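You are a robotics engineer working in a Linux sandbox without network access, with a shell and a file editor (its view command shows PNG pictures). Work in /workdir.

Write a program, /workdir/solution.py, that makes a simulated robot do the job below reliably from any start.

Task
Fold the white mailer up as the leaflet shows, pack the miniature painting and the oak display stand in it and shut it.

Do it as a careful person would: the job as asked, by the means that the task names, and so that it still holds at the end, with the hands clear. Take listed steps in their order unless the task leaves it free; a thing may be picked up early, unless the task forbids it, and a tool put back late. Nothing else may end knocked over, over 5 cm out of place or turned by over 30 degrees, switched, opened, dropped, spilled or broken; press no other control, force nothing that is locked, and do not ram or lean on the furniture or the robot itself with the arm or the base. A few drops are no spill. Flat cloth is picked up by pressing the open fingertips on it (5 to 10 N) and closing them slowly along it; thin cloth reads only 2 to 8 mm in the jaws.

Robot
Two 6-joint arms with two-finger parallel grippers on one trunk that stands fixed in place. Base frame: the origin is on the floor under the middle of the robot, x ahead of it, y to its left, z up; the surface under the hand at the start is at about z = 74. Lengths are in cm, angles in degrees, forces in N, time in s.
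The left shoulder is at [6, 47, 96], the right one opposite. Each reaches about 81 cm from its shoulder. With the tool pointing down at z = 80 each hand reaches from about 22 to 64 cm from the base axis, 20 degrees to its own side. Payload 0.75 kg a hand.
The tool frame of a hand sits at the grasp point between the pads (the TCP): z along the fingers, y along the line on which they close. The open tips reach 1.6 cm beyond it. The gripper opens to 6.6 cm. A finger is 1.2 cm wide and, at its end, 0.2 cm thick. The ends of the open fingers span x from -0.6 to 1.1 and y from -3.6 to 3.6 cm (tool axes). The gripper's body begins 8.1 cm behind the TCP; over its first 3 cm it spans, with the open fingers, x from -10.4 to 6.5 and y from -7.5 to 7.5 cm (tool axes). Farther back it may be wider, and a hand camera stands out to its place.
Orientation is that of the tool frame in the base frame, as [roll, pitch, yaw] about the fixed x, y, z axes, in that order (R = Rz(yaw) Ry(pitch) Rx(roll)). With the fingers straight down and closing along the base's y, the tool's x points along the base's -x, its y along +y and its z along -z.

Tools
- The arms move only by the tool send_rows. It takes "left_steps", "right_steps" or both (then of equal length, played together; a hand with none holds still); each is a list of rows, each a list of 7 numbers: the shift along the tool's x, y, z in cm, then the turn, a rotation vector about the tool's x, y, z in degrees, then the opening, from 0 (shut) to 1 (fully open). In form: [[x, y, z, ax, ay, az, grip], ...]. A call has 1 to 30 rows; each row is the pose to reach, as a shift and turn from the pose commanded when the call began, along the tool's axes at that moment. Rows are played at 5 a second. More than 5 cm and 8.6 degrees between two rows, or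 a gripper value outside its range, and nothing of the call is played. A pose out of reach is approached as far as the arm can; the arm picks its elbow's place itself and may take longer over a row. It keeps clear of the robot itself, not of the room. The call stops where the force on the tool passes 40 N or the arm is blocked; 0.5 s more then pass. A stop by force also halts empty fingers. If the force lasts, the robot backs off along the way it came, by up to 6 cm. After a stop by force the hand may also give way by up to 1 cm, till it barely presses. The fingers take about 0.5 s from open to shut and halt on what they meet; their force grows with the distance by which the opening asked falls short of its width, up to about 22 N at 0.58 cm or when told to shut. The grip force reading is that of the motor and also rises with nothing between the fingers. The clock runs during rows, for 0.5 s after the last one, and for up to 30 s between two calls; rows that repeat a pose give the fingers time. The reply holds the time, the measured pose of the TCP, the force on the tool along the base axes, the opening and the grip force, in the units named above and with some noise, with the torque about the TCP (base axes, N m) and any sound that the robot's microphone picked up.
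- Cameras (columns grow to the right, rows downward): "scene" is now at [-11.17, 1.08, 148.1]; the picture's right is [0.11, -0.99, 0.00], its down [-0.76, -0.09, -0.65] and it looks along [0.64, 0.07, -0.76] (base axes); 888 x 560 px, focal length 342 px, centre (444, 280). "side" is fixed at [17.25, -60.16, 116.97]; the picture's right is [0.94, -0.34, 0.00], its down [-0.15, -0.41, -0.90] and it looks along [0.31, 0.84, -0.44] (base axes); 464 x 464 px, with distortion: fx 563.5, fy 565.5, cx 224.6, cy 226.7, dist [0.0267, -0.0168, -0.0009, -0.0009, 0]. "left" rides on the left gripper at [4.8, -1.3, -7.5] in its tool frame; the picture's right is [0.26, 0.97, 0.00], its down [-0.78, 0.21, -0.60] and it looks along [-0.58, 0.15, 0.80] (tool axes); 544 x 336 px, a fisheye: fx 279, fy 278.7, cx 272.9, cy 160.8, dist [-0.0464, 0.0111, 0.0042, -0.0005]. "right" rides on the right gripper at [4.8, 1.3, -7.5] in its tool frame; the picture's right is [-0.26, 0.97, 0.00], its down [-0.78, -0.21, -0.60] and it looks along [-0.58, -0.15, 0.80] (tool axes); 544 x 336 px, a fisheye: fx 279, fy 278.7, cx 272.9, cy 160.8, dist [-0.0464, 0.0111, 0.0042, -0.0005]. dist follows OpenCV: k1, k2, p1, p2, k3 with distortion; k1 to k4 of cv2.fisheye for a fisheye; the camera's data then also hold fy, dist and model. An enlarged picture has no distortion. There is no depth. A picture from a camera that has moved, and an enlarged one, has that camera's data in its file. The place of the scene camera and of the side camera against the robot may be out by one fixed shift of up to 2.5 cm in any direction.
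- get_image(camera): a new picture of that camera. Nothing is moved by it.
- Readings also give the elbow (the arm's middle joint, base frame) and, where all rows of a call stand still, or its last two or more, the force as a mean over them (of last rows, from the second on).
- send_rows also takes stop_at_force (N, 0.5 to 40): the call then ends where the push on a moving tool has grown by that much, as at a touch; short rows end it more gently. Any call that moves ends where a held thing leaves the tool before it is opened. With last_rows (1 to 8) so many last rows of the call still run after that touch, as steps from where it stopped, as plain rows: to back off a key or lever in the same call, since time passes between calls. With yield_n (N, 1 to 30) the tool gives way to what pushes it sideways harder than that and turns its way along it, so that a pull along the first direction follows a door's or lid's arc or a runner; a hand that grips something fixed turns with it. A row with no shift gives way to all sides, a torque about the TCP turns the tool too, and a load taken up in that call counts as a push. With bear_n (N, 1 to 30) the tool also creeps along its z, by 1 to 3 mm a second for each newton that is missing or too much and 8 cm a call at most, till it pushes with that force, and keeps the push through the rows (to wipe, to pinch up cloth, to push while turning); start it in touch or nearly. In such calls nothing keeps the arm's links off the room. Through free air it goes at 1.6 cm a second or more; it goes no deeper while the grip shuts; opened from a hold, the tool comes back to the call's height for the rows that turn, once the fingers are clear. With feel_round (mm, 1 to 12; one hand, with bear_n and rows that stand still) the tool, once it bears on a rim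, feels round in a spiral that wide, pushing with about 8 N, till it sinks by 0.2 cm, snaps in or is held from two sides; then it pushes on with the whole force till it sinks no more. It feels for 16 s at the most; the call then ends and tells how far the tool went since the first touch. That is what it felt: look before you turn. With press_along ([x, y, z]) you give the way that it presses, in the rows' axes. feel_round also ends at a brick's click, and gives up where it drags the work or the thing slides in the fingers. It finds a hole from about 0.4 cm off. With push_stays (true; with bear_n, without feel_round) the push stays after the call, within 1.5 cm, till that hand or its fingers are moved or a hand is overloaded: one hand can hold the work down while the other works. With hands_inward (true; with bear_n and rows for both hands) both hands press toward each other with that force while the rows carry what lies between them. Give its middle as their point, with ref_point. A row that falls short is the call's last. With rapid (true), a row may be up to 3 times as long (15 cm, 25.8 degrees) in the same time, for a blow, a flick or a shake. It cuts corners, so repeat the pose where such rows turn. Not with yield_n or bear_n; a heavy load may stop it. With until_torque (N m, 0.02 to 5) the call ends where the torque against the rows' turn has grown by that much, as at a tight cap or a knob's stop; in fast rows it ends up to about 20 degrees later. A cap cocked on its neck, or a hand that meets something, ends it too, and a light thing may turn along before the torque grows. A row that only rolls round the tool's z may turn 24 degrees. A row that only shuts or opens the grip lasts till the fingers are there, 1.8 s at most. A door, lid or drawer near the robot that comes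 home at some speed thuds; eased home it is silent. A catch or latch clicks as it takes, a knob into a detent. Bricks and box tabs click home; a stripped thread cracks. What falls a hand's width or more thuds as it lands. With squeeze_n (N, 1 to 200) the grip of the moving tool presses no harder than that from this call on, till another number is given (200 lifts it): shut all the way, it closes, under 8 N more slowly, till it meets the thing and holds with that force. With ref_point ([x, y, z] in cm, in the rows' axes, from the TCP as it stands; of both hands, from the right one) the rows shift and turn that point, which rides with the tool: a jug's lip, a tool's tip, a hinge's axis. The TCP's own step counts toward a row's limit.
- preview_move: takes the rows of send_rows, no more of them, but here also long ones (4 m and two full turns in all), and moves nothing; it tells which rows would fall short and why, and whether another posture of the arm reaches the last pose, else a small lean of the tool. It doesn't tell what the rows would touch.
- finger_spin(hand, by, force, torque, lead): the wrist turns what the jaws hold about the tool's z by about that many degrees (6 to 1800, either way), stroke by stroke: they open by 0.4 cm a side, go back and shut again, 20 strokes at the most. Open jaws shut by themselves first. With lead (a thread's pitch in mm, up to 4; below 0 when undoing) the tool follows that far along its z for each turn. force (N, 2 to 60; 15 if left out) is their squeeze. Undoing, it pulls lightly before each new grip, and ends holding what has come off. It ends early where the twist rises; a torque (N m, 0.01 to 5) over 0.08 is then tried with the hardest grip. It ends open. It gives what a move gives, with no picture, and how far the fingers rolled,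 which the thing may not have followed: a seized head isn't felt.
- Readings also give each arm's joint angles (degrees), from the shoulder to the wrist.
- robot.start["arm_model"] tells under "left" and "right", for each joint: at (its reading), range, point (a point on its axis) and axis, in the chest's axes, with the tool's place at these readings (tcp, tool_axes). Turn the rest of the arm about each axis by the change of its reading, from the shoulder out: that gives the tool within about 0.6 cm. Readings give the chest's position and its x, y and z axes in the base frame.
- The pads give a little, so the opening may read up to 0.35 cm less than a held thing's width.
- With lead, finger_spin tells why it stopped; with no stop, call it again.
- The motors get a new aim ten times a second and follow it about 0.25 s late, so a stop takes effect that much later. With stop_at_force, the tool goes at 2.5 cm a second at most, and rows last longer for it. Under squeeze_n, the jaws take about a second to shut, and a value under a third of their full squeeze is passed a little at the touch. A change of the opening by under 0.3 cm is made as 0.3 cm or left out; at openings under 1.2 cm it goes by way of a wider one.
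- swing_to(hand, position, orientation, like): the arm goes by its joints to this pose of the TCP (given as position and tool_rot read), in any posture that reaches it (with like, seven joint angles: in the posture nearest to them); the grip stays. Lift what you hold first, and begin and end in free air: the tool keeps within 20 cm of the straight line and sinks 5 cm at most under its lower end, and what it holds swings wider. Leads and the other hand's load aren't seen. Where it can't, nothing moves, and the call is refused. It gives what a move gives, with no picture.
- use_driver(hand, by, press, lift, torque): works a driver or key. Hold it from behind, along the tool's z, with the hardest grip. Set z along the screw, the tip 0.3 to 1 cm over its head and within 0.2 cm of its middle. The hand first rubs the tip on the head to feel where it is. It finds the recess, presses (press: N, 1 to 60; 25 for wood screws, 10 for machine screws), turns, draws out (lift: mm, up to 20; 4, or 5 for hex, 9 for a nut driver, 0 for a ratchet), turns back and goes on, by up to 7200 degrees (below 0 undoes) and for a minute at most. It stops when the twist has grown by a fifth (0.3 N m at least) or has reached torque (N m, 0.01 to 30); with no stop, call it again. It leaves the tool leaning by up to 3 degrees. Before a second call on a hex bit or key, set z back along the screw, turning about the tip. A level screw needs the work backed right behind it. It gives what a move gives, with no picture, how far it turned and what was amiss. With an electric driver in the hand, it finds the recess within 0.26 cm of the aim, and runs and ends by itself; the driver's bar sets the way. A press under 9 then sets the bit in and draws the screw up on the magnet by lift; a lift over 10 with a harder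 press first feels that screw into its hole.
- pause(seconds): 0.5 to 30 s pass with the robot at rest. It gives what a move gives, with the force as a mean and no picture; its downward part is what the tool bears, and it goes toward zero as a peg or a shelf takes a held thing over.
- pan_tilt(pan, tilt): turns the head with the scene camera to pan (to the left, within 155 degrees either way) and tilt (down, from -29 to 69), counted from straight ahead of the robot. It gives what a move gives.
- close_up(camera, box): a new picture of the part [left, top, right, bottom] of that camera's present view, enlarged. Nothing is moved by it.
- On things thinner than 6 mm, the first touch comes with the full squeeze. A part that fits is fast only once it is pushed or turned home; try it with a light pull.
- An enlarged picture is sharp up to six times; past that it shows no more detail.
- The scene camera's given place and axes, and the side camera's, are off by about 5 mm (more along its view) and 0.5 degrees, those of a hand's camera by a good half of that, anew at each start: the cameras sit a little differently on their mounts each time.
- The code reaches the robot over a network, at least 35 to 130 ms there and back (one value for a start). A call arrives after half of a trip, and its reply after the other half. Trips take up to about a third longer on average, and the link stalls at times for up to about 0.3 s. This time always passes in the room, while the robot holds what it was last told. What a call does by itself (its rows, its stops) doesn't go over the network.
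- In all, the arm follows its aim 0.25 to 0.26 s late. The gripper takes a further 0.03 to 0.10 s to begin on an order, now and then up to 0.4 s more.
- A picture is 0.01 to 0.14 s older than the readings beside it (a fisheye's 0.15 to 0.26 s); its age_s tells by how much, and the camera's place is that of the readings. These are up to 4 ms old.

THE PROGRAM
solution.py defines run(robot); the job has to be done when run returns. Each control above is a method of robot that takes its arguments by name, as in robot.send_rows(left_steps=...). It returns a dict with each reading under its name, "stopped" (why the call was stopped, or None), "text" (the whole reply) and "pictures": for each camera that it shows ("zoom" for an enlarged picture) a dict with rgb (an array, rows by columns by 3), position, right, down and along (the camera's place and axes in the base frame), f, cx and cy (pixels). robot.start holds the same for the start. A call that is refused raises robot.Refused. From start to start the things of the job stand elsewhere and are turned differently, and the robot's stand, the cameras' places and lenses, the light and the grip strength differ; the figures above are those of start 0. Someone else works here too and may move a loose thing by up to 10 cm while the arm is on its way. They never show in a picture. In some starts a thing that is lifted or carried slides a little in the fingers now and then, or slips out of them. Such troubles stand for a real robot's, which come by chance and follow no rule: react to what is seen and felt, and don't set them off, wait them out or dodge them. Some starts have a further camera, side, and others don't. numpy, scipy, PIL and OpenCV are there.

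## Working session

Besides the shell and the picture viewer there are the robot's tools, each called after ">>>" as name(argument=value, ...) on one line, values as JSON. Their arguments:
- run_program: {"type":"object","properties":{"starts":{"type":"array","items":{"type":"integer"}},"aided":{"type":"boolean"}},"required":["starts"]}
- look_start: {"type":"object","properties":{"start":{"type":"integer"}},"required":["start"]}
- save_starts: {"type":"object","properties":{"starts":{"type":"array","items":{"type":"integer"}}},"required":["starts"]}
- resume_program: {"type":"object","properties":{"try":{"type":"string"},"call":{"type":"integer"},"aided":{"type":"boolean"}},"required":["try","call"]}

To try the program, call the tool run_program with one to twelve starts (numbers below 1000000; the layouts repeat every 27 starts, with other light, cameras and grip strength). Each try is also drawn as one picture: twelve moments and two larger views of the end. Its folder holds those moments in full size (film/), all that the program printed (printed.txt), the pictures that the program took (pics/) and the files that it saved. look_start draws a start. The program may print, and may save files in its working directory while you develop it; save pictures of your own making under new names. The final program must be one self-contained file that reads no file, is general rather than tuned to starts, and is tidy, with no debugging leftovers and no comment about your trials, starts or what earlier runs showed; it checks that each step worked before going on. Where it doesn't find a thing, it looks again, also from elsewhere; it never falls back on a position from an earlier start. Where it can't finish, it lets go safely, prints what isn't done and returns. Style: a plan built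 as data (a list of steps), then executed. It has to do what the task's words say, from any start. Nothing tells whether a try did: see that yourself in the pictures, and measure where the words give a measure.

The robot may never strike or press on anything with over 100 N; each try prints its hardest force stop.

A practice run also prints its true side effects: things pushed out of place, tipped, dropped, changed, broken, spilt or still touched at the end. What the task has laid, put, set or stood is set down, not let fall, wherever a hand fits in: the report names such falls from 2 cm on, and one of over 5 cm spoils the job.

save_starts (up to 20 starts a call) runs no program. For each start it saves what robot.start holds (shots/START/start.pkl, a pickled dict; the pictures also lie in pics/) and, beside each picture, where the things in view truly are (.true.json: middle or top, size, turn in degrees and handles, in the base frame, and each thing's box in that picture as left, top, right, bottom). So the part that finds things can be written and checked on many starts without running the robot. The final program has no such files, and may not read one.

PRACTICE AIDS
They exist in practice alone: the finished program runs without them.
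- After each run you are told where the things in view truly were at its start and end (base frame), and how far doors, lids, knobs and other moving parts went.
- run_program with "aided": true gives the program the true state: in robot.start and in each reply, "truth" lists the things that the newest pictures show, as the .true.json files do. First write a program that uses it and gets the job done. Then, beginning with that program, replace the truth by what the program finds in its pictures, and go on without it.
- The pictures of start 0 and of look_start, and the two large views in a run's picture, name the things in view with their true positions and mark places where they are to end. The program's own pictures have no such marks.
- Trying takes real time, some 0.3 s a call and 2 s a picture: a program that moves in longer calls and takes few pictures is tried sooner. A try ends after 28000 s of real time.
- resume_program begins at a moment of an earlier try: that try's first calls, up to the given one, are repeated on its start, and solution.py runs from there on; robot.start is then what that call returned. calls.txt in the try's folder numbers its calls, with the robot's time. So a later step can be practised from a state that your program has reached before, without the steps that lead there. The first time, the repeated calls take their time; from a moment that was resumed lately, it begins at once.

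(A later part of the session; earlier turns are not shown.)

```bash
cd /workdir && cat dev/core.py && cat dev/vis.py
```

```text
"""Folds the white mailer, packs the painting and the stand, and shuts the lid."""
import re
import warnings
from dataclasses import dataclass, field, replace

import cv2
import numpy as np
from scipy.spatial.transform import Rotation as Rot

warnings.filterwarnings('ignore', message='Gimbal lock')
HANDS = ('left', 'right')
TABLE = 74.0
UP = np.array([0, 0, 1.])


class Failed(Exception):
    """A step that cannot be done."""


# ---------------------------------------------------------------- geometry
def sind(a):
    return np.sin(np.radians(a))


def cosd(a):
    return np.cos(np.radians(a))


def unit(v):
    return np.array(v, float)/np.linalg.norm(v)


def rpy(v):
    return Rot.from_euler('xyz', v, degrees=True).as_matrix()


def rot(axis, deg):
    c, s = cosd(deg), sind(deg)
    return np.array({'x': [[1, 0, 0], [0, c, -s], [0, s, c]], 'y': [[c, 0, s], [0, 1, 0], [-s, 0, c]], 'z': [[c, -s, 0], [s, c, 0], [0, 0, 1]]}[axis])


def rotvec(R):
    return np.degrees(Rot.from_matrix(R).as_rotvec())


def turn(v):
    return Rot.from_rotvec(np.radians(v)).as_matrix()


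def frame(z, x):
    """Tool axes with the fingers along z and the tool's x as near to x as can be."""
    z = unit(z); x = unit(np.array(x, float)-z*(np.array(x, float)@z))
    return np.column_stack([x, np.cross(z, x), z])


# ---------------------------------------------------------------- the arms
SHOULDER = {'left': np.array([6., 47, 96]), 'right': np.array([6., -47, 96])}
SENSE = {'left': -1, 'right': 1}
UPPER, FORE, HAND, CRANK = 30.594, 30.0, 19.97, 11.31
LOW, HIGH = np.array([-175, -104, 13, -174, -104, -174.]), np.array([175, 69.7, 177, 174, 125, 174.])
LAG = np.array([0.17, 1.0, 0.45, 0.2, 0.27, 0.25])            # degrees that friction holds each joint back
SAG = np.array([0, 0.025, 0.015, 0.09, 0.07, 0])              # degrees per cm of the hand's lever
STIFF = np.array([250, 300, 780, 100, 400, 30.])              # N cm per degree
TIP = np.array([0.33, 0, 1.62])                               # between the fingers' ends, in the tool frame
OPEN = 6.6


def ik(hand, p, R, near=None):
    """Joint angles for a pose of the TCP, or None."""
    s = SENSE[hand]; w = p-HAND*R[:, 2]-SHOULDER[hand]; d = np.linalg.norm(w)
    if d >= UPPER+FORE:
        return None
    swivel = np.degrees(np.arctan2(w[1], w[0])); tilt = np.degrees(np.arctan2(np.hypot(w[0], w[1]), w[2]))
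    a, b = (np.degrees(np.arccos((u*u+d*d-v*v)/(2*u*d))) for u, v in ((UPPER, FORE), (FORE, UPPER)))
    M = (rot('z', swivel)@rot('y', tilt+b)).T@R
    wrist = np.degrees([s*np.arctan2(M[1, 2], M[0, 2]), np.arccos(np.clip(M[2, 2], -1, 1)), s*np.arctan2(M[2, 1], -M[2, 0])])
    q = np.array([s*swivel, tilt-a-CRANK, a+b+CRANK, *wrist])
    if near is None:
        return q
    ways = [q, q*[1, 1, 1, 1, -1, 1]+[0, 0, 0, 180, 0, 180]]
    return min(((v-near+180) % 360-180+near for v in ways), key=lambda v: np.abs(v-near).sum())


def within(q, margin=0):
    return q is not None and bool(np.all(q >= LOW+margin) and np.all(q <= HIGH-margin))


def chain(hand, q):
    """The TCP, the tool's axes, and a point and the axis of every joint."""
    s = SENSE[hand]; base = rot('z', s*q[0]); shoulder = SHOULDER[hand]
    elbow = shoulder+UPPER*(base@rot('y', q[1]+CRANK))[:, 2]
    fore = base@rot('y', q[1]+q[2]); wrist = elbow+FORE*fore[:, 2]
    rolled = fore@rot('z', s*q[3]); R = rolled@rot('y', q[4])@rot('z', s*q[5])
    return (wrist+HAND*R[:, 2], R, np.array([shoulder, shoulder, elbow, wrist, wrist, wrist]),
            np.array([s*UP, base[:, 1], base[:, 1], s*fore[:, 2], rolled[:, 1], s*R[:, 2]]))


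@dataclass
class Aim:
    """Where a hand is to be: at is the end of the finger on the tool's side (-1 or 1; 0 for between the two)."""
    at: np.ndarray
    R: np.ndarray
    gap: float = OPEN
    side: int = 0
    push: np.ndarray = field(default_factory=lambda: np.zeros(3))     # the force that it is to bear with
    bite: float = 0.                                                  # how much narrower than gap the jaws are told to go
    note: dict = None

    def tip(self, side=0):
        return self.at+self.R[:, 1]*(side-self.side)*self.gap/2

    def outline(self):
        """Points on the edges of the finger that is meant, or of both."""
        b = np.arange(0, 5.8, 0.15); sides = [self.side] if self.side else [-1, 1]
        return np.concatenate([np.column_stack([x, s*y, -b])@self.R.T+self.tip(s) for s in sides for x in (-0.52-0.32*b, 0.52+0.19*b) for y in (0.08*b, 0.1+0.45*b)])

    def toward(self, goal, f):
        mix = lambda a, b: a+f*(b-a)
        return Aim(mix(self.tip(goal.side), goal.at), self.R@turn(f*rotvec(self.R.T@goal.R)), mix(self.gap, goal.gap), goal.side,
                   mix(self.push, goal.push), mix(self.bite, goal.bite), goal.note)


class Arm:
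    """One arm's readings, and what is known of their errors."""

    def __init__(self, rig, name):
        self.rig, self.name = rig, name
        self.offset = np.zeros(6)                                     # from the read to the true joint angles
        self.trail = np.array([-LAG, LAG])                            # what a joint trails by, going up and going down
        self.command = (*self.read(), self.gap/OPEN); self.aim = self.now()

    def read(self):
        return np.array(self.rig.last[self.name+'_position'], float), rpy(self.rig.last[self.name+'_tool_rot'])

    @property
    def gap(self):
        return self.rig.last[self.name+'_finger_gap']

    @property
    def force(self):
        return np.array(self.rig.last[self.name+'_contact_force'], float)

    def joints(self):
        raw = np.delete(np.array(self.rig.last[self.name+'_joint angles'], float), 2); q = ik(self.name, *self.read(), raw)
        return raw if q is None or np.abs(q-raw).max() > 1.5 else q

    def now(self):
        p, R = chain(self.name, self.joints()+self.offset)[:2]
        return Aim(p+R@TIP, R, self.gap)

    def solve(self, aim, near=None):
        q = ik(self.name, aim.tip()-aim.R@TIP, aim.R, near)
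        return None if q is None else q-self.offset

    def rows(self, aims):
        """Poses to command so that the soft joints end up at the aims; the last joint angles; the way that each joint went."""
        q = self.joints(); rows = []
        for aim in aims:
            last, q = q, self.solve(aim, q)
            if not within(q):
                raise Failed(f'the {self.name} hand cannot reach {aim.at.round(1)}')
            way = np.clip((q-last)/0.1, -1, 1); _, R, points, axes = chain(self.name, q)
            torque = lambda at, force: np.sum(np.cross(at-points, force)*axes, 1)
            trail = SAG*torque(points[3]+9*R[:, 2]-R[:, 0], -UP)+self.trail[0]*(1+way)/2+self.trail[1]*(1-way)/2
            rows.append((*chain(self.name, np.clip(q-trail+torque(aim.at, aim.push)/STIFF, LOW, HIGH))[:2], np.clip((aim.gap-aim.bite)/OPEN, 0, 1)))
        return rows, q, way


class Rig:
    def __init__(self, robot):
        self.robot, self.last = robot, robot.start
        self.arms = {name: Arm(self, name) for name in HANDS}

    def swing(self, hand, aim):
        arm = self.arms[hand]; q = arm.solve(aim)
        if not within(q):
            raise Failed(f'the {hand} hand cannot reach {aim.at.round(1)}')
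        p, R = chain(hand, q)[:2]
        self.last = self.robot.swing_to(hand=hand, position=p.tolist(), orientation=Rot.from_matrix(R).as_euler('xyz', degrees=True).tolist(), like=np.insert(q, 2, 0).tolist())
        arm.command = p, R, arm.command[2]; arm.aim = replace(arm.aim, at=aim.tip(), R=aim.R, side=0)

    def move(self, ways, step=2.0, spin=5.0, hold=0, free=False, **options):
        """Takes each hand named in ways through its aims, in step with the other. Returns why it stopped, if it did."""
        ways = {self.arms[hand]: way if isinstance(way, list) else [way] for hand, way in ways.items()}
        aims = {arm: [arm.aim] for arm in ways}
        for i in range(max(map(len, ways.values()))):
            legs = {arm: (aims[arm][-1], way[min(i, len(way)-1)]) for arm, way in ways.items()}
            n = int(np.ceil(max(max(np.linalg.norm(b.at-a.tip(b.side))/step, np.linalg.norm(rotvec(a.R.T@b.R))/spin, np.linalg.norm(b.push-a.push)/10, abs(b.side*(b.gap-a.gap))/0.6, 0.1) for a, b in legs.values())))
            for arm, (a, b) in legs.items():
                aims[arm] += [a.toward(b, (k+1)/n) for k in range(n)]
        plans = {arm: arm.rows(aims[arm][1:]) for arm in ways}; before = {arm: arm.joints() for arm in ways}
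        stopped = self.send({arm: rows+rows[-1:]*hold for arm, (rows, _, _) in plans.items()}, **options)
        for arm, (_, q, way) in plans.items():
            arm.aim = aims[arm][-1]
            if free and not stopped:
                for j in np.nonzero((np.abs(way) == 1) & (np.abs(arm.joints()-before[arm]) > 0.3))[0]:
                    arm.trail[int(way[j] < 0), j] += 0.4*np.clip(arm.joints()[j]-q[j], -0.5, 0.5)
        if stopped:
            for arm in self.arms.values():
                arm.command = (*arm.read(), arm.command[2]); arm.aim = replace(arm.now(), gap=arm.aim.gap, bite=arm.aim.bite)
        return stopped

    def send(self, rows, **options):
        done = {arm: [arm.command] for arm in rows}
        while next(iter(rows.values())):
            if any(np.linalg.norm(r[0][0]-done[arm][-1][0]) > 4.8 or np.linalg.norm(rotvec(done[arm][-1][1].T@r[0][1])) > 8.3 for arm, r in rows.items()):
                for arm, r in rows.items():
                    p, R = done[arm][-1][:2]; r.insert(0, ((p+r[0][0])/2, R@turn(rotvec(R.T@r[0][1])/2), r[0][2]))
            else:
                for arm, r in rows.items():
                    done[arm].append(r.pop(0))
        for i in range(1, len(next(iter(done.values()))), 30):
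            steps = {}
            for arm, r in done.items():
                p0, R0, _ = arm.command; arm.command = r[i:i+30][-1]
                steps[arm.name+'_steps'] = [[*(R0.T@(p-p0)).tolist(), *rotvec(R0.T@R).tolist(), float(grip)] for p, R, grip in r[i:i+30]]
            self.last = self.robot.send_rows(**steps, **options)
            eased = re.search(r'row (\d+).*held thing left', self.last['stopped'] or '')
            if eased:                                                 # card that eases between the fingers counts as lost
                rest = {arm: r[min(i+int(eased[1])-1, len(r)-1):] for arm, r in done.items()}
                rest = {arm: rest.get(arm, [arm.command]*len(next(iter(rest.values())))) for arm in self.arms.values()}
                for arm in rest:
                    arm.command = (*arm.read(), arm.command[2])
                return self.send(rest, **options)
            if self.last['stopped'] or 'out of reach' in self.last['text']:
                return self.last['stopped'] or 'out of reach'
        return None

    def travel(self, ways, **options):
        """A move through free air, on which the wrist rolls the way that its range allows."""
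        paths = {}
        for hand, way in ways.items():
            arm = self.arms[hand]; start = arm.aim; q = arm.joints(); paths[hand] = []
            for goal in way if isinstance(way, list) else [way]:
                end = arm.solve(goal)
                if not within(end):
                    raise Failed(f'the {hand} hand cannot reach {goal.at.round(1)}')
                for f in (0.25, 0.5, 0.75):
                    between = replace(start.toward(goal, f), R=chain(hand, q+f*(end-q)+arm.offset)[1])
                    paths[hand].append(between)
                paths[hand].append(goal); start, q = goal, end
        return self.move(paths, step=4., spin=7.5, free=True, **options)

    def settle(self, hand, tolerance=0.08, tries=3):
        arm = self.arms[hand]
        for _ in range(tries):
            if np.linalg.norm(arm.now().at-arm.aim.tip()) > tolerance:
                self.move({hand: arm.aim}, free=True)

# ---------------------------------------------------------------- the mailer's shape
THICK = 0.3


def _panels():
    """name: (parent, point on the crease, way out from the crease, cut edges), all in the flat blank's frame."""
    def arc(cx, cy, r, a, b, n=5):
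        return [(cx+r*cosd(t), cy+r*sind(t)) for t in np.linspace(a, b, n)]
    ear = [(8.97, 5.95), (13.75, 5.95), (14.1, 6.3), (14.1, 9.75), (11.6, 11.2), (8.97, 11.37)]
    inner = [(15.92, 5.4), (21.4, 5.07), (21.4, 4.05), (21.7, 3.95), (21.7, 2.0), (21.4, 1.9)]
    tuck = [(7.7, 22.5), *arc(5.6, 25.7, 2.1, 0, 90)]
    out = {
        'floor': (None, (0, 0), (0, 0), [[(-9.32, -5.65)], [(9.32, -5.65)], [(9.32, 5.65)], [(-9.32, 5.65)]]),
        'front': ('floor', (0, -5.65), (0, -1), [[(8.97, -5.65)], [(8.97, -11.55), *arc(0, -11.55, 1.25, 0, 180), (-8.97, -11.55)], [(-8.97, -5.65)]]),
        'back': ('floor', (0, 5.65), (0, 1), [[(8.97, 5.65)], [(8.97, 11.55)], [(-8.97, 11.55)], [(-8.97, 5.65)]]),
        'lid': ('back', (0, 11.55), (0, 1), [[(8.18, 11.55)], [(8.18, 22.5)], [(-8.18, 22.5)], [(-8.18, 11.55)]]),
        'tuck': ('lid', (0, 22.5), (0, 1), [tuck+[(-x, y) for x, y in tuck[::-1]]])}
    for side, s in (('left', -1), ('right', 1)):
        def put(name, parent, x, cuts):
            out[f'{side} {name}'] = (parent, (s*x, 0), (s, 0), [[(s*a, b) for a, b in cut] for cut in cuts])
        put('front ear', 'front', 8.99, [[(x, -y) for x, y in ear]])
        put('back ear', 'back', 8.99, [ear])
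        put('outer', 'floor', 9.32, [[(9.32, 5.8), (15.22, 5.8)], [(15.22, -5.8), (9.32, -5.8)]])
        put('top', f'{side} outer', 15.22, [[(15.22, 5.4), (15.92, 5.4)], [(15.92, -5.4), (15.22, -5.4)]])
        put('inner', f'{side} top', 15.92, [inner+[(x, -y) for x, y in inner[::-1]]])
        put('wing', 'lid', 8.18, [[(8.18, 11.85), (9, 12), (10, 12.45), (11, 13.35), (12, 14.7), (13.1, 16.4), (13.1, 20.1), (8.18, 21.82)]])
    return out


PANELS = _panels()
OUTLINES = {name: np.array([p for cut in cuts for p in cut], float) for name, (_, _, _, cuts) in PANELS.items()}


def _rim(name, spacing=0.5):
    """Points along a panel's cut edges, and the way out of the panel at each."""
    x, y = OUTLINES[name].T
    sense = np.sign(np.sum(x*np.roll(y, -1)-y*np.roll(x, -1)))
    rim = []
    for cut in PANELS[name][3]:
        for a, b in zip(np.array(cut[:-1]), np.array(cut[1:])):
            n = int(round(np.linalg.norm(b-a)/spacing)); d = unit(b-a)
            rim += [(*(a+(b-a)*(i+0.5)/n), sense*d[1], -sense*d[0]) for i in range(n)]
    return np.array(rim).reshape(-1, 4)


RIMS = {name: _rim(name) for name in PANELS}


def placed(state):
    """Rotation and origin of every panel, for a state with x, y, yaw and the creases' angles."""
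    out = {'floor': (rot('z', state['yaw']), np.array([state['x'], state['y'], TABLE+THICK/2]))}
    for name, (parent, at, way, _) in PANELS.items():
        if parent:
            R, p = out[parent]; at = np.array([*at, 0.]); a = state.get(name, 0.)
            K = np.array([[0, 0, -way[0]], [0, 0, -way[1]], [way[0], way[1], 0]])
            fold = np.eye(3)+sind(a)*K+(1-cosd(a))*K@K
            out[name] = (R@fold, p+R@(at-fold@at))
    return out


# ---------------------------------------------------------------- cameras
class View:
    """A picture, with its camera turned about pivot and shifted from the place that is given for it."""

    def __init__(self, picture, pivot=np.zeros(3), shift=np.zeros(3), R=np.eye(3)):
        self.rgb = np.asarray(picture['rgb'])[..., :3].astype(np.uint8)
        self.pivot = pivot+shift
        self.at = self.pivot+R@(np.array(picture['position'], float)-pivot)
        self.axes = R@Rot.from_matrix(np.column_stack([picture[k] for k in ('right', 'down', 'along')])).as_matrix()
        self.f = np.array([picture['f'], picture.get('fy') or picture['f']], float)
        self.centre = np.array([picture['cx'], picture['cy']], float)
        self.dist = picture.get('dist'); self.fisheye = 'fish' in str(picture.get('model'))

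    def pixels(self, points, state={}):
        at, axes = self.pose(state)
        v = (np.asarray(points, float)-at)@axes
        if self.fisheye:
            r = np.hypot(v[..., 0], v[..., 1])+1e-9; t = np.arctan2(r, v[..., 2])
            scale = t*(1+sum(k*t**(2*i+2) for i, k in enumerate(self.dist)))/r
        else:
            scale = 1/np.maximum(v[..., 2], 1e-3)
        return v[..., :2]*scale[..., None]*self.f+self.centre

    def pose(self, state):
        shift = np.array([state.get('cam '+k, 0.) for k in 'xyz']); twist = np.array([state.get('cam r'+k, 0.) for k in 'xyz'])
        R = turn(twist)
        return self.pivot+shift+R@(self.at-self.pivot), R@self.axes

    def sample(self, image, px):
        return cv2.remap(image, px[..., 0].astype(np.float32)-HALF, px[..., 1].astype(np.float32)-HALF, cv2.INTER_LINEAR, borderMode=cv2.BORDER_REPLICATE)

    def inside(self, px, margin=3):
        return np.all((px > margin) & (px < np.array(self.rgb.shape[1::-1])-margin), axis=-1)


HALF = 0.5


def over(name, points):
    """Which points, given in a panel's own frame, lie over it."""
    poly = OUTLINES[name]; nxt = np.roll(poly, -1, 0); dy = nxt[:, 1]-poly[:, 1]; x, y = points[:, :1], points[:, 1:2]
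    crossing = ((poly[:, 1] > y) != (nxt[:, 1] > y)) & (x < poly[:, 0]+(y-poly[:, 1])*(nxt[:, 0]-poly[:, 0])/np.where(dy, dy, 1))
    return crossing.sum(1) % 2 == 1


def hidden(points, eye, panels, own):
    """Which points another panel hides from the eye."""
    out = np.zeros(len(points), bool)
    for name, (R, p) in panels.items():
        a = (eye-p)@R; b = (points-p)@R
        t = a[2]/(a[2]-b[:, 2]+1e-9)
        out |= over(name, a+t[:, None]*(b-a)) & (t > 0) & (t < 1) & (np.abs(b[:, 2]) > THICK) & (own != name)
    return out


def snap(view, light, edges, state, spread, reaches, floor):
    """Moves the values named in spread (their likely errors) till a shape's edges lie on those in the picture.

    edges(state, sight) gives points on the edges, the way out of the shape and along the edge at each, and, if sight
    is set, which of them show. The shape is lighter than floor in the picture light, and its surround darker."""
    keys = list(spread); sigma = np.array([spread[k] for k in keys]); first = np.array([state.get(k, 0.) for k in keys]); value = first.copy()

    def at(values):
        return {**state, **dict(zip(keys, values))}

    def seen(values):
        return view.pixels(edges(at(values), False)[0], at(values))
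    for reach in reaches:
        now = at(value); points, out, along, shown = edges(now, True); px = seen(value)
        tangent = view.pixels(points+0.1*along, now)-px; normal = tangent[:, ::-1]*[1, -1]; normal /= np.linalg.norm(normal, axis=1, keepdims=True)+1e-9
        widen = np.sum((view.pixels(points+0.1*out, now)-px)*normal, 1)/0.1; normal *= np.sign(widen)[:, None]
        scale = view.f[0]/np.linalg.norm(points-view.pose(now)[0], axis=1)
        steps = np.linspace(-1, 1, 41)*np.maximum(reach*scale, 3)[:, None]
        line = px[:, None]+steps[..., None]*normal[:, None]
        gap = np.maximum(1.2, 0.03*scale)[:, None, None]*normal[:, None]
        before = sum(view.sample(light, line-gap+k*tangent[:, None]) for k in (-1.5, 0, 1.5))/3
        after = sum(view.sample(light, line+gap+k*tangent[:, None]) for k in (-1.5, 0, 1.5))/3
        drop = (before-after)/(before+20)*(before > floor)
        best = np.argmax(drop*(1-0.3*np.linspace(-1, 1, 41)**2), 1); rows = np.arange(len(px))
        weight = np.clip(drop-0.7*drop[rows, best][:, None], 0, None)*(np.abs(np.arange(41)-best[:, None]) <= 6)+1e-12
        shown = shown & view.inside(px) & (np.abs(widen) > 0.12*scale)
        good = shown & (drop[rows, best] > 0.12) & (best > 0) & (best < 40)
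        target = px+((weight*steps).sum(1)/weight.sum(1))[:, None]*normal

        def misses(values):
            return (np.sum((seen(values)-target)*normal, 1)/scale)[good]
        miss = misses(value); step = np.zeros(len(keys))
        slope = np.column_stack([(misses(value+d)-miss)/0.01 for d in np.diag(sigma*0.01)])
        for tol in reach*np.array([0.5, 0.3, 0.2, 0.2, 0.2]):
            w = 1/(1+((miss+slope@step)/tol)**2)**2/(3*tol)**2
            firmness = slope.T@(slope*w[:, None])+np.eye(len(keys))
            step = -np.linalg.solve(firmness, slope.T@(w*miss)+(value-first)/sigma)
        value = value+step*sigma
    on = np.zeros(len(px), bool); on[good] = np.abs(misses(value)) < 0.08
    doubt = np.linalg.inv(firmness)*np.outer(sigma, sigma)
    return dict(state=at(value), doubt=doubt, error=dict(zip(keys, np.sqrt(np.diag(doubt)))), px=seen(value), on=on, vis=shown)


def fit(view, state, spread, reaches=(1.0, 0.5, 0.25, 0.12), use=None):
    """Lays the mailer's cut edges on those in the picture."""
    names = [n for n in (use or PANELS) if len(RIMS[n])]
    own = np.concatenate([[n]*len(RIMS[n]) for n in names]); face = {}

    def edges(now, sight):
        panels = placed(now); eye = view.pose(now)[0]
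        if sight:
            face.update({n: np.sign((eye-panels[n][1])@panels[n][0][:, 2])*THICK/2 for n in names})
        points = np.concatenate([RIMS[n][:, :2]@panels[n][0].T[:2]+face[n]*panels[n][0][:, 2]+panels[n][1] for n in names])
        if not sight:
            return (points,)
        out = np.concatenate([RIMS[n][:, 2:]@panels[n][0].T[:2] for n in names])
        along = np.concatenate([RIMS[n][:, :1:-1]*[1, -1]@panels[n][0].T[:2] for n in names])
        return points, out, along, ~hidden(points, eye, panels, own)
    light = cv2.GaussianBlur(view.rgb[..., [0, 2]].min(2).astype(np.float32), (0, 0), 0.8)
    result = snap(view, light, edges, state, spread, reaches, 70)
    result.update(found={n: int(result['on'][own == n].sum()) for n in names}, shown={n: int(result['vis'][own == n].sum()) for n in names})
    return result


FINGER = dict(near=0.85, far=-0.19, end=1.62, thick=0.08, flank=0.32, recess=0.08, ridge=0.19, back=0.47)


def fit_fingers(view, tcp, R, gap, spread={}):
    """How far the hand camera sits from its given place, in base axes, by the outline of the fingertips."""
    def edges(now, sight):
        points, out, along = [], [], []
        for s in (-1, 1):
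            near = np.array([now['near'], s*gap/2, now['end']]); far = np.array([now['far'], s*gap/2, now['end']])
            for a, b, way, n in ((near+0.2*(far-near), far+0.2*(near-far), [0, 0, 1], 8),
                                 (far+0.3*np.array([-now['flank'], s*now['recess'], -1]), far+2.2*np.array([-now['flank'], s*now['recess'], -1]), [-1, -s, 0], 12),
                                 (near+[0, s*now['thick'], 0]+0.3*np.array([now['ridge'], s*now['back'], -1]), near+[0, s*now['thick'], 0]+2.2*np.array([now['ridge'], s*now['back'], -1]), [1, s, 0], 12)):
                points += list(np.linspace(a, b, n)); out += [unit(way)]*n; along += [unit(b-a)]*n
        return np.array(points)@R.T+tcp, np.array(out)@R.T, np.array(along)@R.T, True
    dark = 255-cv2.GaussianBlur(np.minimum(view.rgb.max(2), 125).astype(np.float32), (0, 0), 0.8)*2
    shape = np.array(edges(FINGER, True)[:2]); inner, outer = shape[0]-0.12*shape[1], shape[0]+0.12*shape[1]
    grid = np.stack(np.meshgrid(*[np.arange(-0.7, 0.71, 0.07)]*3), -1).reshape(-1, 1, 3)
    contrast = np.minimum(view.sample(dark, view.pixels(inner-grid))-view.sample(dark, view.pixels(outer-grid)), 60).mean(1)
    guess = dict(zip(('cam x', 'cam y', 'cam z'), grid[np.argmax(contrast), 0]))
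    return snap(view, dark, edges, {**FINGER, **guess}, spread or dict.fromkeys(guess, 0.3), (0.25, 0.12, 0.08), 80)
```

```bash
cd /workdir && cat dev/dbg.py dev/run.py dev/e8.py dev/mk.sh dev/mock.py dev/opt.py dev/sheet.py; ls runs/043_start4 runs/043_start4/pics runs/043_start4/film
```

```text
# ---- debugging aids
import pickle
np.set_printoptions(precision=2, suppress=True, linewidth=200)
SHORT = {'left': 'L', 'right': 'R', 'front': 'f', 'back': 'b', 'ear': 'E', 'wall': '', 'outer': 'out', 'inner': 'in', 'top': 'top', 'lid': 'lid', 'wing': 'W', 'tuck': 'tuck', 'flap': ''}
def angles(reply):
    return {''.join(SHORT[w] for w in t['name'].split()[2:]): t['now'] for t in reply.get('truth', []) if 'now' in t}
def thing(reply, name):
    return next((t for t in reply.get('truth', []) if t['name'] == name), None)
def brief(reply, lim=0.9):
    b = thing(reply, 'white mailer')
    return (f"box {b['centre'][0]},{b['centre'][1]},{b['yaw']:.0f}"+(f" tilt{b['tilt']}" if b['tilt'] else '')+' ' if b else '')+' '.join(f'{k}={v:.0f}' for k, v in sorted(angles(reply).items()) if abs(v) > lim)
def true_state(reply):
    b = thing(reply, 'white mailer'); st = dict(x=b['centre'][0], y=b['centre'][1], yaw=b['yaw'])
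    for t in reply.get('truth', []):
        if 'now' in t: st[t['name'][13:].replace('wall top', 'top').replace(' wall', '').replace('lid wing', 'wing').replace(' flap', '')] = t['now']
    return st
def zoom(job, P, half):
    scene = job.robot.get_image(camera='scene')['pictures']['scene'] if not hasattr(job, '_scene') else job._scene; job._scene = scene
    d = np.array(P)-scene['position']; w = d@scene['along']
    u = scene['cx']+scene['f']*(d@scene['right'])/w; v = scene['cy']+scene['f']*(d@scene['down'])/w
    hw = half*scene['f']/w; hh = hw*560/888
    return job.robot.close_up(camera='scene', box=[int(u-hw), int(v-hh), int(u+hw), int(v+hh)])
TRACE = []
_send = Rig.send
def send(self, rows, **o):
    r = _send(self, rows, **o)
    TRACE.append(({h: a.command for h, a in self.arms.items()}, {k: v for k, v in self.last.items() if k not in ('pictures', 'text')}))
    notes = [l for l in self.last['text'].split('\n') if not l.startswith(('left_', 'right_', 'time', 'chest', 'head', 'left joints', 'right joints')) and 'stops so far' not in l]
    if notes: print('  !', notes)
    return r
Rig.send = send
def rep(job, tag, *hands):
    out = []
    for h in hands:
        a = job.arms[h]; n = a.now(); B = job.axes
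        out.append(f"{h[0]}: {B.T@(n.tip(a.aim.side)-job.origin)} miss{np.linalg.norm(n.tip(a.aim.side)-a.aim.at):.1f} gap {a.gap} g{job.last[h+'_gripper_force']:.0f} F{(B.T@a.force).round()}")
    print(tag, *out, brief(job.last))

CKPT = {}
def mark(job, name):
    CKPT[round(job.last['time'], 1)] = (name, pickle.dumps({k: v for k, v in job.__dict__.items() if k not in ('robot', 'last', 'arms', '_scene', 'scene')}),
        pickle.dumps({h: {k: (v.__dict__ if k == 'aim' else v) for k, v in a.__dict__.items() if k != 'rig'} for h, a in job.arms.items()}))
    pickle.dump(CKPT, open('ckpt.pkl', 'wb'))
def restore(job):
    """Name of the step that was last done, when resumed."""
    if job.last['time'] < 0.05: return None
    t = min(SAVED, key=lambda k: abs(k-job.last['time'])); name, a, b = SAVED[t]; CKPT.update({k: v for k, v in SAVED.items() if k <= t})
    job.__dict__.update(pickle.loads(a))
    for h, d in pickle.loads(b).items(): job.arms[h].__dict__.update({**d, 'aim': Aim(**d['aim'])})
    for a in job.arms.values(): a.command = (*a.command[:2], (a.aim.gap-a.aim.bite)/OPEN if a.aim.gap > a.aim.bite else 0)
    print('resumed after', name, t, job.last['time']); return name
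def seen(job, camera, error, creases, found):
    print('look', camera, error, np.array([job.state[k] for k in ('x', 'y', 'yaw')]), ' '.join(f"{k}={job.state[k]:.0f}~{found['error'][k]:.0f}" for k in creases), f"{found['on'].sum()}/{found['vis'].sum()}")

def run(robot):
    j = Job(robot); done = restore(j) if 'SAVED' in globals() else None
    names = [n for n, _ in STEPS]
    try:
        for name, step in STEPS[names.index(done)+1 if done else 0:]:
            print('==', name); step(j); j.last = robot.pause(seconds=0.5); mark(j, name)
            robot.get_image(camera='scene'); r = robot.pause(seconds=0.5); print('  ', brief(r)); b = thing(r, 'white mailer')
            if b and np.hypot(b['centre'][0]-j.state['x'], b['centre'][1]-j.state['y']) > 1.5: raise Failed('lost')
    except Failed as e:
        print('FAILED', e); zoom(j, j.origin+[0, 0, 4], 22)
    finally: pickle.dump(TRACE, open('trace.pkl', 'wb'))
def sync(j):
    j.robot.get_image(camera='scene'); j.state.update(true_state(j.robot.pause(seconds=0.5)))
def begin(j):
    j.state = true_state(j.robot.start); j.state['x'] += 1; j.state['y'] -= 1; j.find_mounts()
    for h in HANDS: j.rise(h, height=20)
    j.aside(*HANDS); j.calibrate()
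def park(j, hand, name, to):
    t = thing(j.robot.start, name); P = np.array([*t['centre'][:2], TABLE]); yaw = (t['yaw']+90) % 180-90; R = rot('z', yaw)@frame(-UP, [-1, 0, 0])
    j.travel({hand: Aim(P+8*UP, R)}); j.act({hand: Aim(P+0.7*UP, R)}); j.act({hand: Aim(P+0.7*UP, R, 4.2, bite=1)}, squeeze_n=12, hold=3); j.rise(hand, height=5)
    R = frame(-UP, [-1, 0, 0]); P = np.array([*to, TABLE])
    j.act({hand: [Aim(P+5*UP, R, 4.2, bite=1), Aim(P+0.7*UP, R, 4.2, bite=1)]}); j.act({hand: Aim(P+0.7*UP, R)}, hold=1); j.rise(hand)
def station(j, *to, **creases):
    j.drag(*to); j.aside(*HANDS); j.look('scene', **creases)
STEPS = [('begin', begin), ('park', lambda j: park(j, 'right', 'oak display stand', (48, -28))),
         ('drag', lambda j: station(j, 33., 1, -90)),
         ('sideL', lambda j: j.lift_side('left')), ('sideR', lambda j: j.lift_side('right')),
         ('drag2', lambda j: station(j, 33., 9, -65, **{'left inner': 10, 'right inner': 10})),
         ('wing', lambda j: j.lift_wing()),
         ('front', lambda j: (j.lift_front(), j.aside('left'), j.disturbed(0.5, 2), j.look('scene', front=10, **{'left wing': 8}))),
         ('fork', lambda j: j.raise_back()),
         ('drag3', lambda j: station(j, 36.5, 4, -90)),
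         ('backover', lambda j: j.fold_back()),
         ('earsR', lambda j: j.fold_ears('right')), ('earsL', lambda j: j.fold_ears('left')),
         ('square', lambda j: None), ('brace', lambda j: j.brace('right')),
         ('upL', lambda j: j.raise_side('left')), ('lockL', lambda j: j.fold_side('left')),
         ]
#!/bin/sh
# mk.sh eN [RUN]: builds solution.py; with RUN embeds that run's checkpoints and lists their call numbers
cd /workdir; cat dev/core.py dev/vis.py dev/job.py dev/dbg.py dev/run.py dev/$1.py > solution.py
[ -n "$2" ] && python3 - $2 <<'P'
import sys,glob,pickle,base64,zlib
d=glob.glob(f'/workdir/runs/{int(sys.argv[1]):03d}_*')[0]; raw=open(d+'/ckpt.pkl','rb').read(); ck=pickle.loads(raw)
open('/workdir/solution.py','a').write(f"\nimport base64, zlib\nSAVED = pickle.loads(zlib.decompress(base64.b64decode({base64.b64encode(zlib.compress(raw))!r})))\n")
calls=[l.split() for l in open(d+'/calls.txt') if l[0].isdigit()]
print(d.split('/')[-1], '; '.join(f"{v[0]}@{min(calls,key=lambda c:abs(float(c[1])-t))[0]}" for t,v in list(ck.items())[-8:]))
P
python3 -m py_compile solution.py
"""mock.py [start] [first step]: runs solution.py on an ideal arm; prints reach, joint margins and clearances per step."""
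import sys, pickle, numpy as np
G = {'__name__': 'sol'}; exec(open('/workdir/solution.py').read(), G); G.pop('SAVED', None); globals().update({k: v for k, v in G.items() if not k.startswith('__')})
def boxpts(x, y, b, d=1.0):
    g = np.stack(np.meshgrid(*[np.linspace(u, v, max(2, int(abs(v-u)/d)+1)) for u, v in (x, y, b)]), -1).reshape(-1, 3); g[:, 2] = 1.62-g[:, 2]; return g
def body(h, gap):
    f = []
    for b in np.arange(2., 8.9, 0.5):
        c = min(b, 5.7)
        for s in (-1, 1): f += [(x, s*(gap/2+y), 1.62-b) for x in np.linspace(-0.19-0.32*c, 0.85+0.19*c, 4) for y in (0.08*c, 0.1+0.45*c)]
    return dict(finger=np.array(f), rail=boxpts((-3.2, 3.2), (-7.5, 7.5), (8.8, 11.8)), d405=boxpts((-10.4, -3), (-2.5, 2.5), (11, 15.5)),
                cam=boxpts((3, 6.5), (-3, .5) if h == 'left' else (-.5, 3), (9, 11)), wrist=boxpts((-2.8, 2.8), (-2.8, 2.8), (11.8, 24), 1.4))
def panel_dist(P, state, names, pl):
    best = (99, names[0])
    for n, (R, p) in pl.items():
        if n not in names: continue
        b = (P-p)@R; poly = OUTLINES[n].astype(np.float32); dd = np.hypot(b[:, 2], np.linalg.norm(np.maximum(0, np.maximum(poly.min(0)-b[:, :2], b[:, :2]-poly.max(0))), axis=1)); near = np.argsort(dd)[:12]; near = near[dd[near] < 2]
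        for v in b[near]:
            d = np.hypot(max(0, -cv2.pointPolygonTest(poly, (float(v[0]), float(v[1])), True)), v[2])-0.15
            if d < best[0]: best = (d, n)
    return best
class Mock:
    Refused = Exception
    def __init__(s, st):
        s.start = st; s.t = 0; s.pose = {h: (np.array(st[h+'_position']), rpy(st[h+'_tool_rot'])) for h in HANDS}; s.gap = dict.fromkeys(HANDS, 6.6)
        s.q = {h: np.delete(np.array(st[h+'_joint angles'], float), 2) for h in HANDS}; s.worst = {}; s.job = None
    def reply(s):
        r = dict(time=s.t, stopped=None, text='', pictures={})
        for h in HANDS:
            r.update({h+'_position': s.pose[h][0], h+'_tool_rot': Rot.from_matrix(s.pose[h][1]).as_euler('xyz', degrees=True), h+'_finger_gap': s.gap[h], h+'_joint angles': np.insert(s.q[h], 2, 0), h+'_contact_force': [0, 0, 0], h+'_gripper_force': 5})
        return r
    def note(s, key, v, what=''):
        if v < s.worst.get(key, (1e9,))[0]: s.worst[key] = (v, f'{what}@{s.job.axes.T@(s.pose[s.h][0]+s.pose[s.h][1]@TIP-s.job.origin).round(0)}'.replace(' ', '') if 0 else f'{what}@'+','.join(f'{c:.0f}' for c in s.job.axes.T@(s.pose[s.h][0]+s.pose[s.h][1]@TIP-s.job.origin)))
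    def check(s, hands):
        pl = placed(s.job.state); hands = HANDS
        pts = {h: {k: v@s.pose[h][1].T+s.pose[h][0] for k, v in body(h, s.gap[h]).items()} for h in HANDS}
        for h in HANDS:
            j = chain(h, s.q[h])[2]; line = np.concatenate([np.linspace(j[1], j[2], 12), np.linspace(j[2], j[3], 14)])
            pts[h]['arm'] = (line[:, None]+3.5*np.array([[1, 0, 0], [-1, 0, 0], [0, 1, 0], [0, -1, 0], [0, 0, 1], [0, 0, -1]])).reshape(-1, 3)[24:]
        for h in hands:
            s.h = h; q = s.q[h]; m = np.minimum(q-LOW, HIGH-q); s.note(h[0]+' limit', m.min(), f'j{m.argmin()}'); s.note(h[0]+' q4', abs(q[4]))
            s.note(h[0]+' stretch', 60.6-np.linalg.norm(chain(h, q)[2][3]-SHOULDER[h]))
            for k, P in pts[h].items():
                if k != 'finger': s.note(h[0]+' table', P[:, 2].min()-74, k)
                s.note(h[0]+' plate', np.hypot(np.maximum(P[:, 0]-17, 0), np.maximum(P[:, 2]-83.3, 0)).min(), k)
                s.note(h[0]+' counter', np.hypot(np.maximum(P[:, 1]+38, 0), np.maximum(P[:, 2]-91, 0)).min(), k)
                s.note(h[0]+' leaflet', 62-P[:, 0].max(), k)
                for n in PANELS:
                    d, n = panel_dist(P, s.job.state, [n], pl); s.note(h[0]+' '+n.replace(' ', '_')+(' fcard' if k == 'finger' else ' card'), d, k)
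        from scipy.spatial import cKDTree
        A, B = (np.concatenate(list(pts[h].values())) for h in HANDS); s.note('hands', cKDTree(A).query(B)[0].min())
    def send_rows(s, left_steps=None, right_steps=None, **o):
        st = {h: (r, *s.pose[h]) for h, r in (('left', left_steps), ('right', right_steps)) if r}
        n = len(next(iter(st.values()))[0])
        for i in range(n):
            for h, (r, p, R) in st.items():
                s.pose[h] = (p+R@r[i][:3], R@turn(r[i][3:6])); s.q[h] = ik(h, *s.pose[h], s.q[h]); s.gap[h] = s.job.arms[h].aim.gap if 0 else max(r[i][6]*6.6, 0)
            keep = dict(s.job.state)
            for h in st:
                tip = s.pose[h][0]+s.pose[h][1]@TIP; a = min(NOTED[h], key=lambda a: np.linalg.norm(a.tip()-tip))
                if a.note and np.linalg.norm(a.tip()-tip) < 0.5: s.job.state.update({k: max(v, keep.get(k, 0)) if PANELS[k][0] else v for k, v in a.note.items()})
            if s.on and (i % 2 or i == n-1): s.check(list(st))
            s.job.state = keep
        s.t += n*0.2+0.5; return s.reply()
    def get_image(s, camera): return s.start
    def pause(s, seconds): s.t += seconds; return s.reply()
st = pickle.load(open(f'/workdir/shots/{sys.argv[1]}/start.pkl', 'rb'))
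import json; st['truth'] = json.load(open(f'/workdir/shots/{sys.argv[1]}/pics/000_scene.true.json'))
if isinstance(st['truth'], dict): st['truth'] = next(v for v in st['truth'].values() if isinstance(v, list))
G['SAG'][:] = 0; G['LAG'][:] = 0; G['STIFF'][:] = 1e9
for k in ('rep', 'zoom', 'sync'): G[k] = lambda *a, **k: None
J = G['Job']; J.look = J.find_mounts = lambda *a, **k: None; J.disturbed = J.look; G['Rig'].send = G['_send']
NOTED = {}; _rows = G['Arm'].rows
def rows(self, aims): NOTED[self.name] = aims; return _rows(self, aims)
G['Arm'].rows = rows
m = Mock(st); j = m.job = J(m); m.on = False; LIM = {'limit': 8, 'q4': 15, 'stretch': 4.5, 'table': 1.2, 'plate': 1.5, 'counter': 2, 'leaflet': 2, 'card': 0.9, 'fcard': 0.1, 'hands': 2.5}
MOVING = G.get('MOVING', {})
for name, step in G['STEPS']:
    m.on = m.on or len(sys.argv) < 3 or name == sys.argv[2]; m.worst = {}; m.moving = MOVING.get(name, ())
    try: step(j)
    except Failed as e:
        import traceback; print('FAILED', name, e, [f'{f.name}:{f.lineno}' for f in traceback.extract_tb(e.__traceback__)][1:-1]); break
    finally:
        if m.on: print(f'{name} t={m.t:.0f}:', '; '.join(f'{k} {v:.1f} {w}' for k, (v, w) in m.worst.items() if v < LIM[k.split()[-1]]))
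"""Fast clearance scores and a small optimiser for hand poses. exec this; j is a Job on an ideal arm."""
import sys, pickle, numpy as np
G = {'__name__': 'sol'}; exec(''.join(open(f'/workdir/dev/{n}.py').read() for n in ('core', 'vis', 'job', 'dbg')), G); globals().update({k: v for k, v in G.items() if not k.startswith('__')})
from scipy.spatial import cKDTree, ConvexHull
class _R:
    start = pickle.load(open('/workdir/shots/4/start.pkl', 'rb'))
    def get_image(s, camera): return s.start
j = Job(_R())
def shell(x, y, b, d=1.1):
    ax = [np.linspace(u, v, max(2, int(abs(v-u)/d)+2)) for u, v in (x, y, b)]; idx = np.stack(np.meshgrid(*[np.arange(len(a)) for a in ax], indexing='ij'), -1).reshape(-1, 3)
    idx = idx[((idx == 0) | (idx == [len(a)-1 for a in ax])).any(1)]; g = np.column_stack([a[i] for a, i in zip(ax, idx.T)]); g[:, 2] = 1.62-g[:, 2]; return g
BODY = {h: dict(rail=shell((-3.2, 3.2), (-7.5, 7.5), (8.8, 11.8)), d405=shell((-10.4, -3), (-2.5, 2.5), (11, 15.5), 1.4), cam=shell((3, 6.5), (-3, .5) if h == 'left' else (-.5, 3), (9, 11)),
                wrist=shell((-2.8, 2.8), (-2.8, 2.8), (11.8, 24), 1.9)) for h in HANDS}
_F = np.array([(x, s, s*y, 1.62-b) for b in np.arange(0, 8.9, 0.4) for c in [min(b, 5.7)] for s in (-1, 1) for x in np.linspace(-0.19-0.32*c, 0.85+0.19*c, 3) for y in (0.08*c, 0.1+0.45*c)])
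def cloud(h, aim, q):
    p = aim.tip()-aim.R@TIP; parts = dict(finger=np.column_stack([_F[:, 0], _F[:, 1]*aim.gap/2+_F[:, 2], _F[:, 3]]), **BODY[h]); parts = {k: v@aim.R.T+p for k, v in parts.items()}
    if q is not None:
        jt = chain(h, q)[2]; line = np.concatenate([np.linspace(jt[1], jt[2], 8)[4:], np.linspace(jt[2], jt[3], 10)])
        parts['arm'] = (line[:, None]+3.5*np.array([[1, 0, 0], [-1, 0, 0], [0, 1, 0], [0, -1, 0], [0, 0, 1], [0, 0, -1]])).reshape(-1, 3)
    return np.concatenate(list(parts.values())), np.concatenate([[k]*len(v) for k, v in parts.items()])
HULL = {n: ConvexHull(o).equations for n, o in OUTLINES.items()}
NEED = dict(limit=10, q4=18, stretch=3.5, table=1.5, plate=2.5, counter=2.5, leaflet=2, card=1.5, fcard=0.5, hands=3.)
def margins(h, aim, state, other=None, touch=(), stand=()):
    """name: (clearance, needed, part)"""
    q = j.arms[h].solve(aim); out = {}
    d = np.linalg.norm(aim.tip()-aim.R@TIP-HAND*aim.R[:, 2]-SHOULDER[h]); out['stretch'] = (60.6-d, NEED['stretch'], '')
    if q is not None:
        m = np.minimum(q-LOW, HIGH-q); out['limit'] = (m.min(), NEED['limit'], f'j{m.argmin()}'); out['q4'] = (q[4], NEED['q4'], '')
    P, part = cloud(h, aim, q); fing = part == 'finger'
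    def put(name, dist, need, mask=None):
        if mask is not None: dist = np.where(mask, dist, 99)
        i = dist.argmin(); out[name] = (dist[i], need, part[i])
    put('table', P[:, 2]-74, NEED['table'], ~fing)
    for name, a, b in (('plate', P[:, 0]-17, P[:, 2]-83.3), ('counter', P[:, 1]+38, P[:, 2]-91)):
        put(name, np.hypot(np.maximum(a, 0), np.maximum(b, 0))+np.minimum(np.maximum(a, b), 0), NEED[name])
    put('leaflet', 62-P[:, 0], NEED['leaflet'])
    for n, (R, p) in placed(state).items():
        b = (P-p)@R; side = (b[:, :2]@HULL[n][:, :2].T+HULL[n][:, 2]).max(1); dist = np.hypot(np.maximum(side, 0), b[:, 2])-0.15
        for k in ('rail', 'd405', 'cam', 'wrist', 'finger'):        # a part that passes through a panel
            m = (part == k) & (side < 0) & (np.abs(b[:, 2]) < 2.5)
            if m.any() and b[m, 2].min() < 0 < b[m, 2].max() and not (k == 'finger' and aim.gap > 0.5):
                i = np.nonzero(m)[0][np.abs(b[m, 2]).argmin()]; dist[i] = -min(-b[m, 2].min(), b[m, 2].max(), -side[m].min())
        put(n, dist, NEED['card'], ~fing)
        if n not in touch: put(n+'/f', dist, NEED['fcard'], fing)
    if other is not None: put('hands', other.query(P, distance_upper_bound=6)[0].clip(0, 6), NEED['hands'])
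    return out
def tree(h, aim): return cKDTree(cloud(h, aim, j.arms[h].solve(aim))[0])
def cost(out): return sum(max(0, 1-v/need)**2*(3 if k.endswith('/f') and 0 else 1) for k, (v, need, _) in out.items())
def path_cost(h, aims, other=None, touch=(), states=({},)):
    qs = [q for q in (j.arms[h].solve(a) for a in aims) if q is not None]
    return 1e-4*np.sum(np.maximum(np.abs(np.diff(qs, axis=0))-35, 0)**2)*(len(qs) > 1)+sum(cost(margins(h, a, {**j.state, **s, **(a.note or {})}, other, touch)) for a in aims for s in states)/len(aims)
def show(h, aims, other=None, touch=(), states=({},)):
    for a in aims:
        q = j.arms[h].solve(a); worst = {}
        for s in states:
            for k, v in margins(h, a, {**j.state, **s, **(a.note or {})}, other, touch).items():
                if v[0] < v[1]*0.8 and v[0] < worst.get(k, (99,))[0]: worst[k] = v
        print(' '.join(f'{v:.0f}' for v in (a.note or {}).values()), (j.axes.T@(a.at-j.origin)).round(1), None if q is None else q.round(), '; '.join(f'{k} {v:.1f} {w}' for k, (v, _, w) in worst.items()))
def cem(f, x0, sigma, n=24, iters=25, seed=0):
    rng = np.random.default_rng(seed); x = np.array(x0, float); s = np.ones(len(x))*sigma; best = (f(x), x.copy())
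    for _ in range(iters):
        xs = np.vstack([x+s*rng.standard_normal((n, len(x))), best[1]]); c = np.array([f(v) for v in xs[:-1]]+[best[0]]); top = np.argsort(c)[:n//4]
        best = (c[top[0]], xs[top[0]]); s = 0.7*s+0.3*np.sqrt(((xs[top]-x)**2).mean(0)); x = xs[top].mean(0)
    return best

def spot_R(keys, angle):
    at = np.interp(angle, [k[0] for k in keys], range(len(keys))); i = min(int(at), len(keys)-2); (_, a, A), (_, b, B) = keys[i:i+2]
    return np.array(a)+(at-i)*(np.array(b)-a), A@turn((at-i)*rotvec(A.T@B))
"""sheet.py RUN [pattern] [cols] [width] [slice] : contact sheet of a run's pictures -> tmp/a.png"""
import sys, glob, cv2, numpy as np, os
run=glob.glob(f'/workdir/runs/{int(sys.argv[1]):03d}_*')[0]
pat=sys.argv[2] if len(sys.argv)>2 else 'zoom'
cols=int(sys.argv[3]) if len(sys.argv)>3 else 3
w=int(sys.argv[4]) if len(sys.argv)>4 else 500
fs=sorted(glob.glob(run+'/film/*.png')) if pat=='film' else sorted(f for p in pat.split(',') for f in glob.glob(f'{run}/pics/*{p}*.png') if not os.path.basename(f).startswith('000'))
if len(sys.argv)>5:
    fs=eval('fs['+sys.argv[5]+']') if ':' in sys.argv[5] else [fs[int(i)] for i in sys.argv[5].split(',')]
ims=[]
for f in fs:
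    im=cv2.resize(cv2.imread(f),(w,int(w*560/888)),interpolation=cv2.INTER_AREA)
    cv2.putText(im,os.path.basename(f)[:-4],(3,14),0,0.5,(0,0,255),1); ims.append(im)
while len(ims)%cols: ims.append(np.zeros_like(ims[0]))
cv2.imwrite('/workdir/tmp/a.png',np.vstack([np.hstack(ims[i:i+cols]) for i in range(0,len(ims),cols)]))
print(len(fs))
runs/043_start4:
calls.txt
ckpt.pkl
film
film.png
pics
printed.txt
solution.py
trace.pkl

runs/043_start4/film:
00_629s.png
01_629s.png
02_631s.png
03_631s.png
04_640s.png
05_640s.png
06_658s.png
07_658s.png
08_680s.png
09_680s.png
10_688s.png
11_688s.png

runs/043_start4/pics:
277_scene.json
277_scene.png
284_scene.json
284_scene.png
294_scene.json
294_scene.png
310_scene.json
310_scene.png
311_zoom.json
311_zoom.png
316_zoom.json
316_zoom.png
317_zoom.json
317_zoom.png
```

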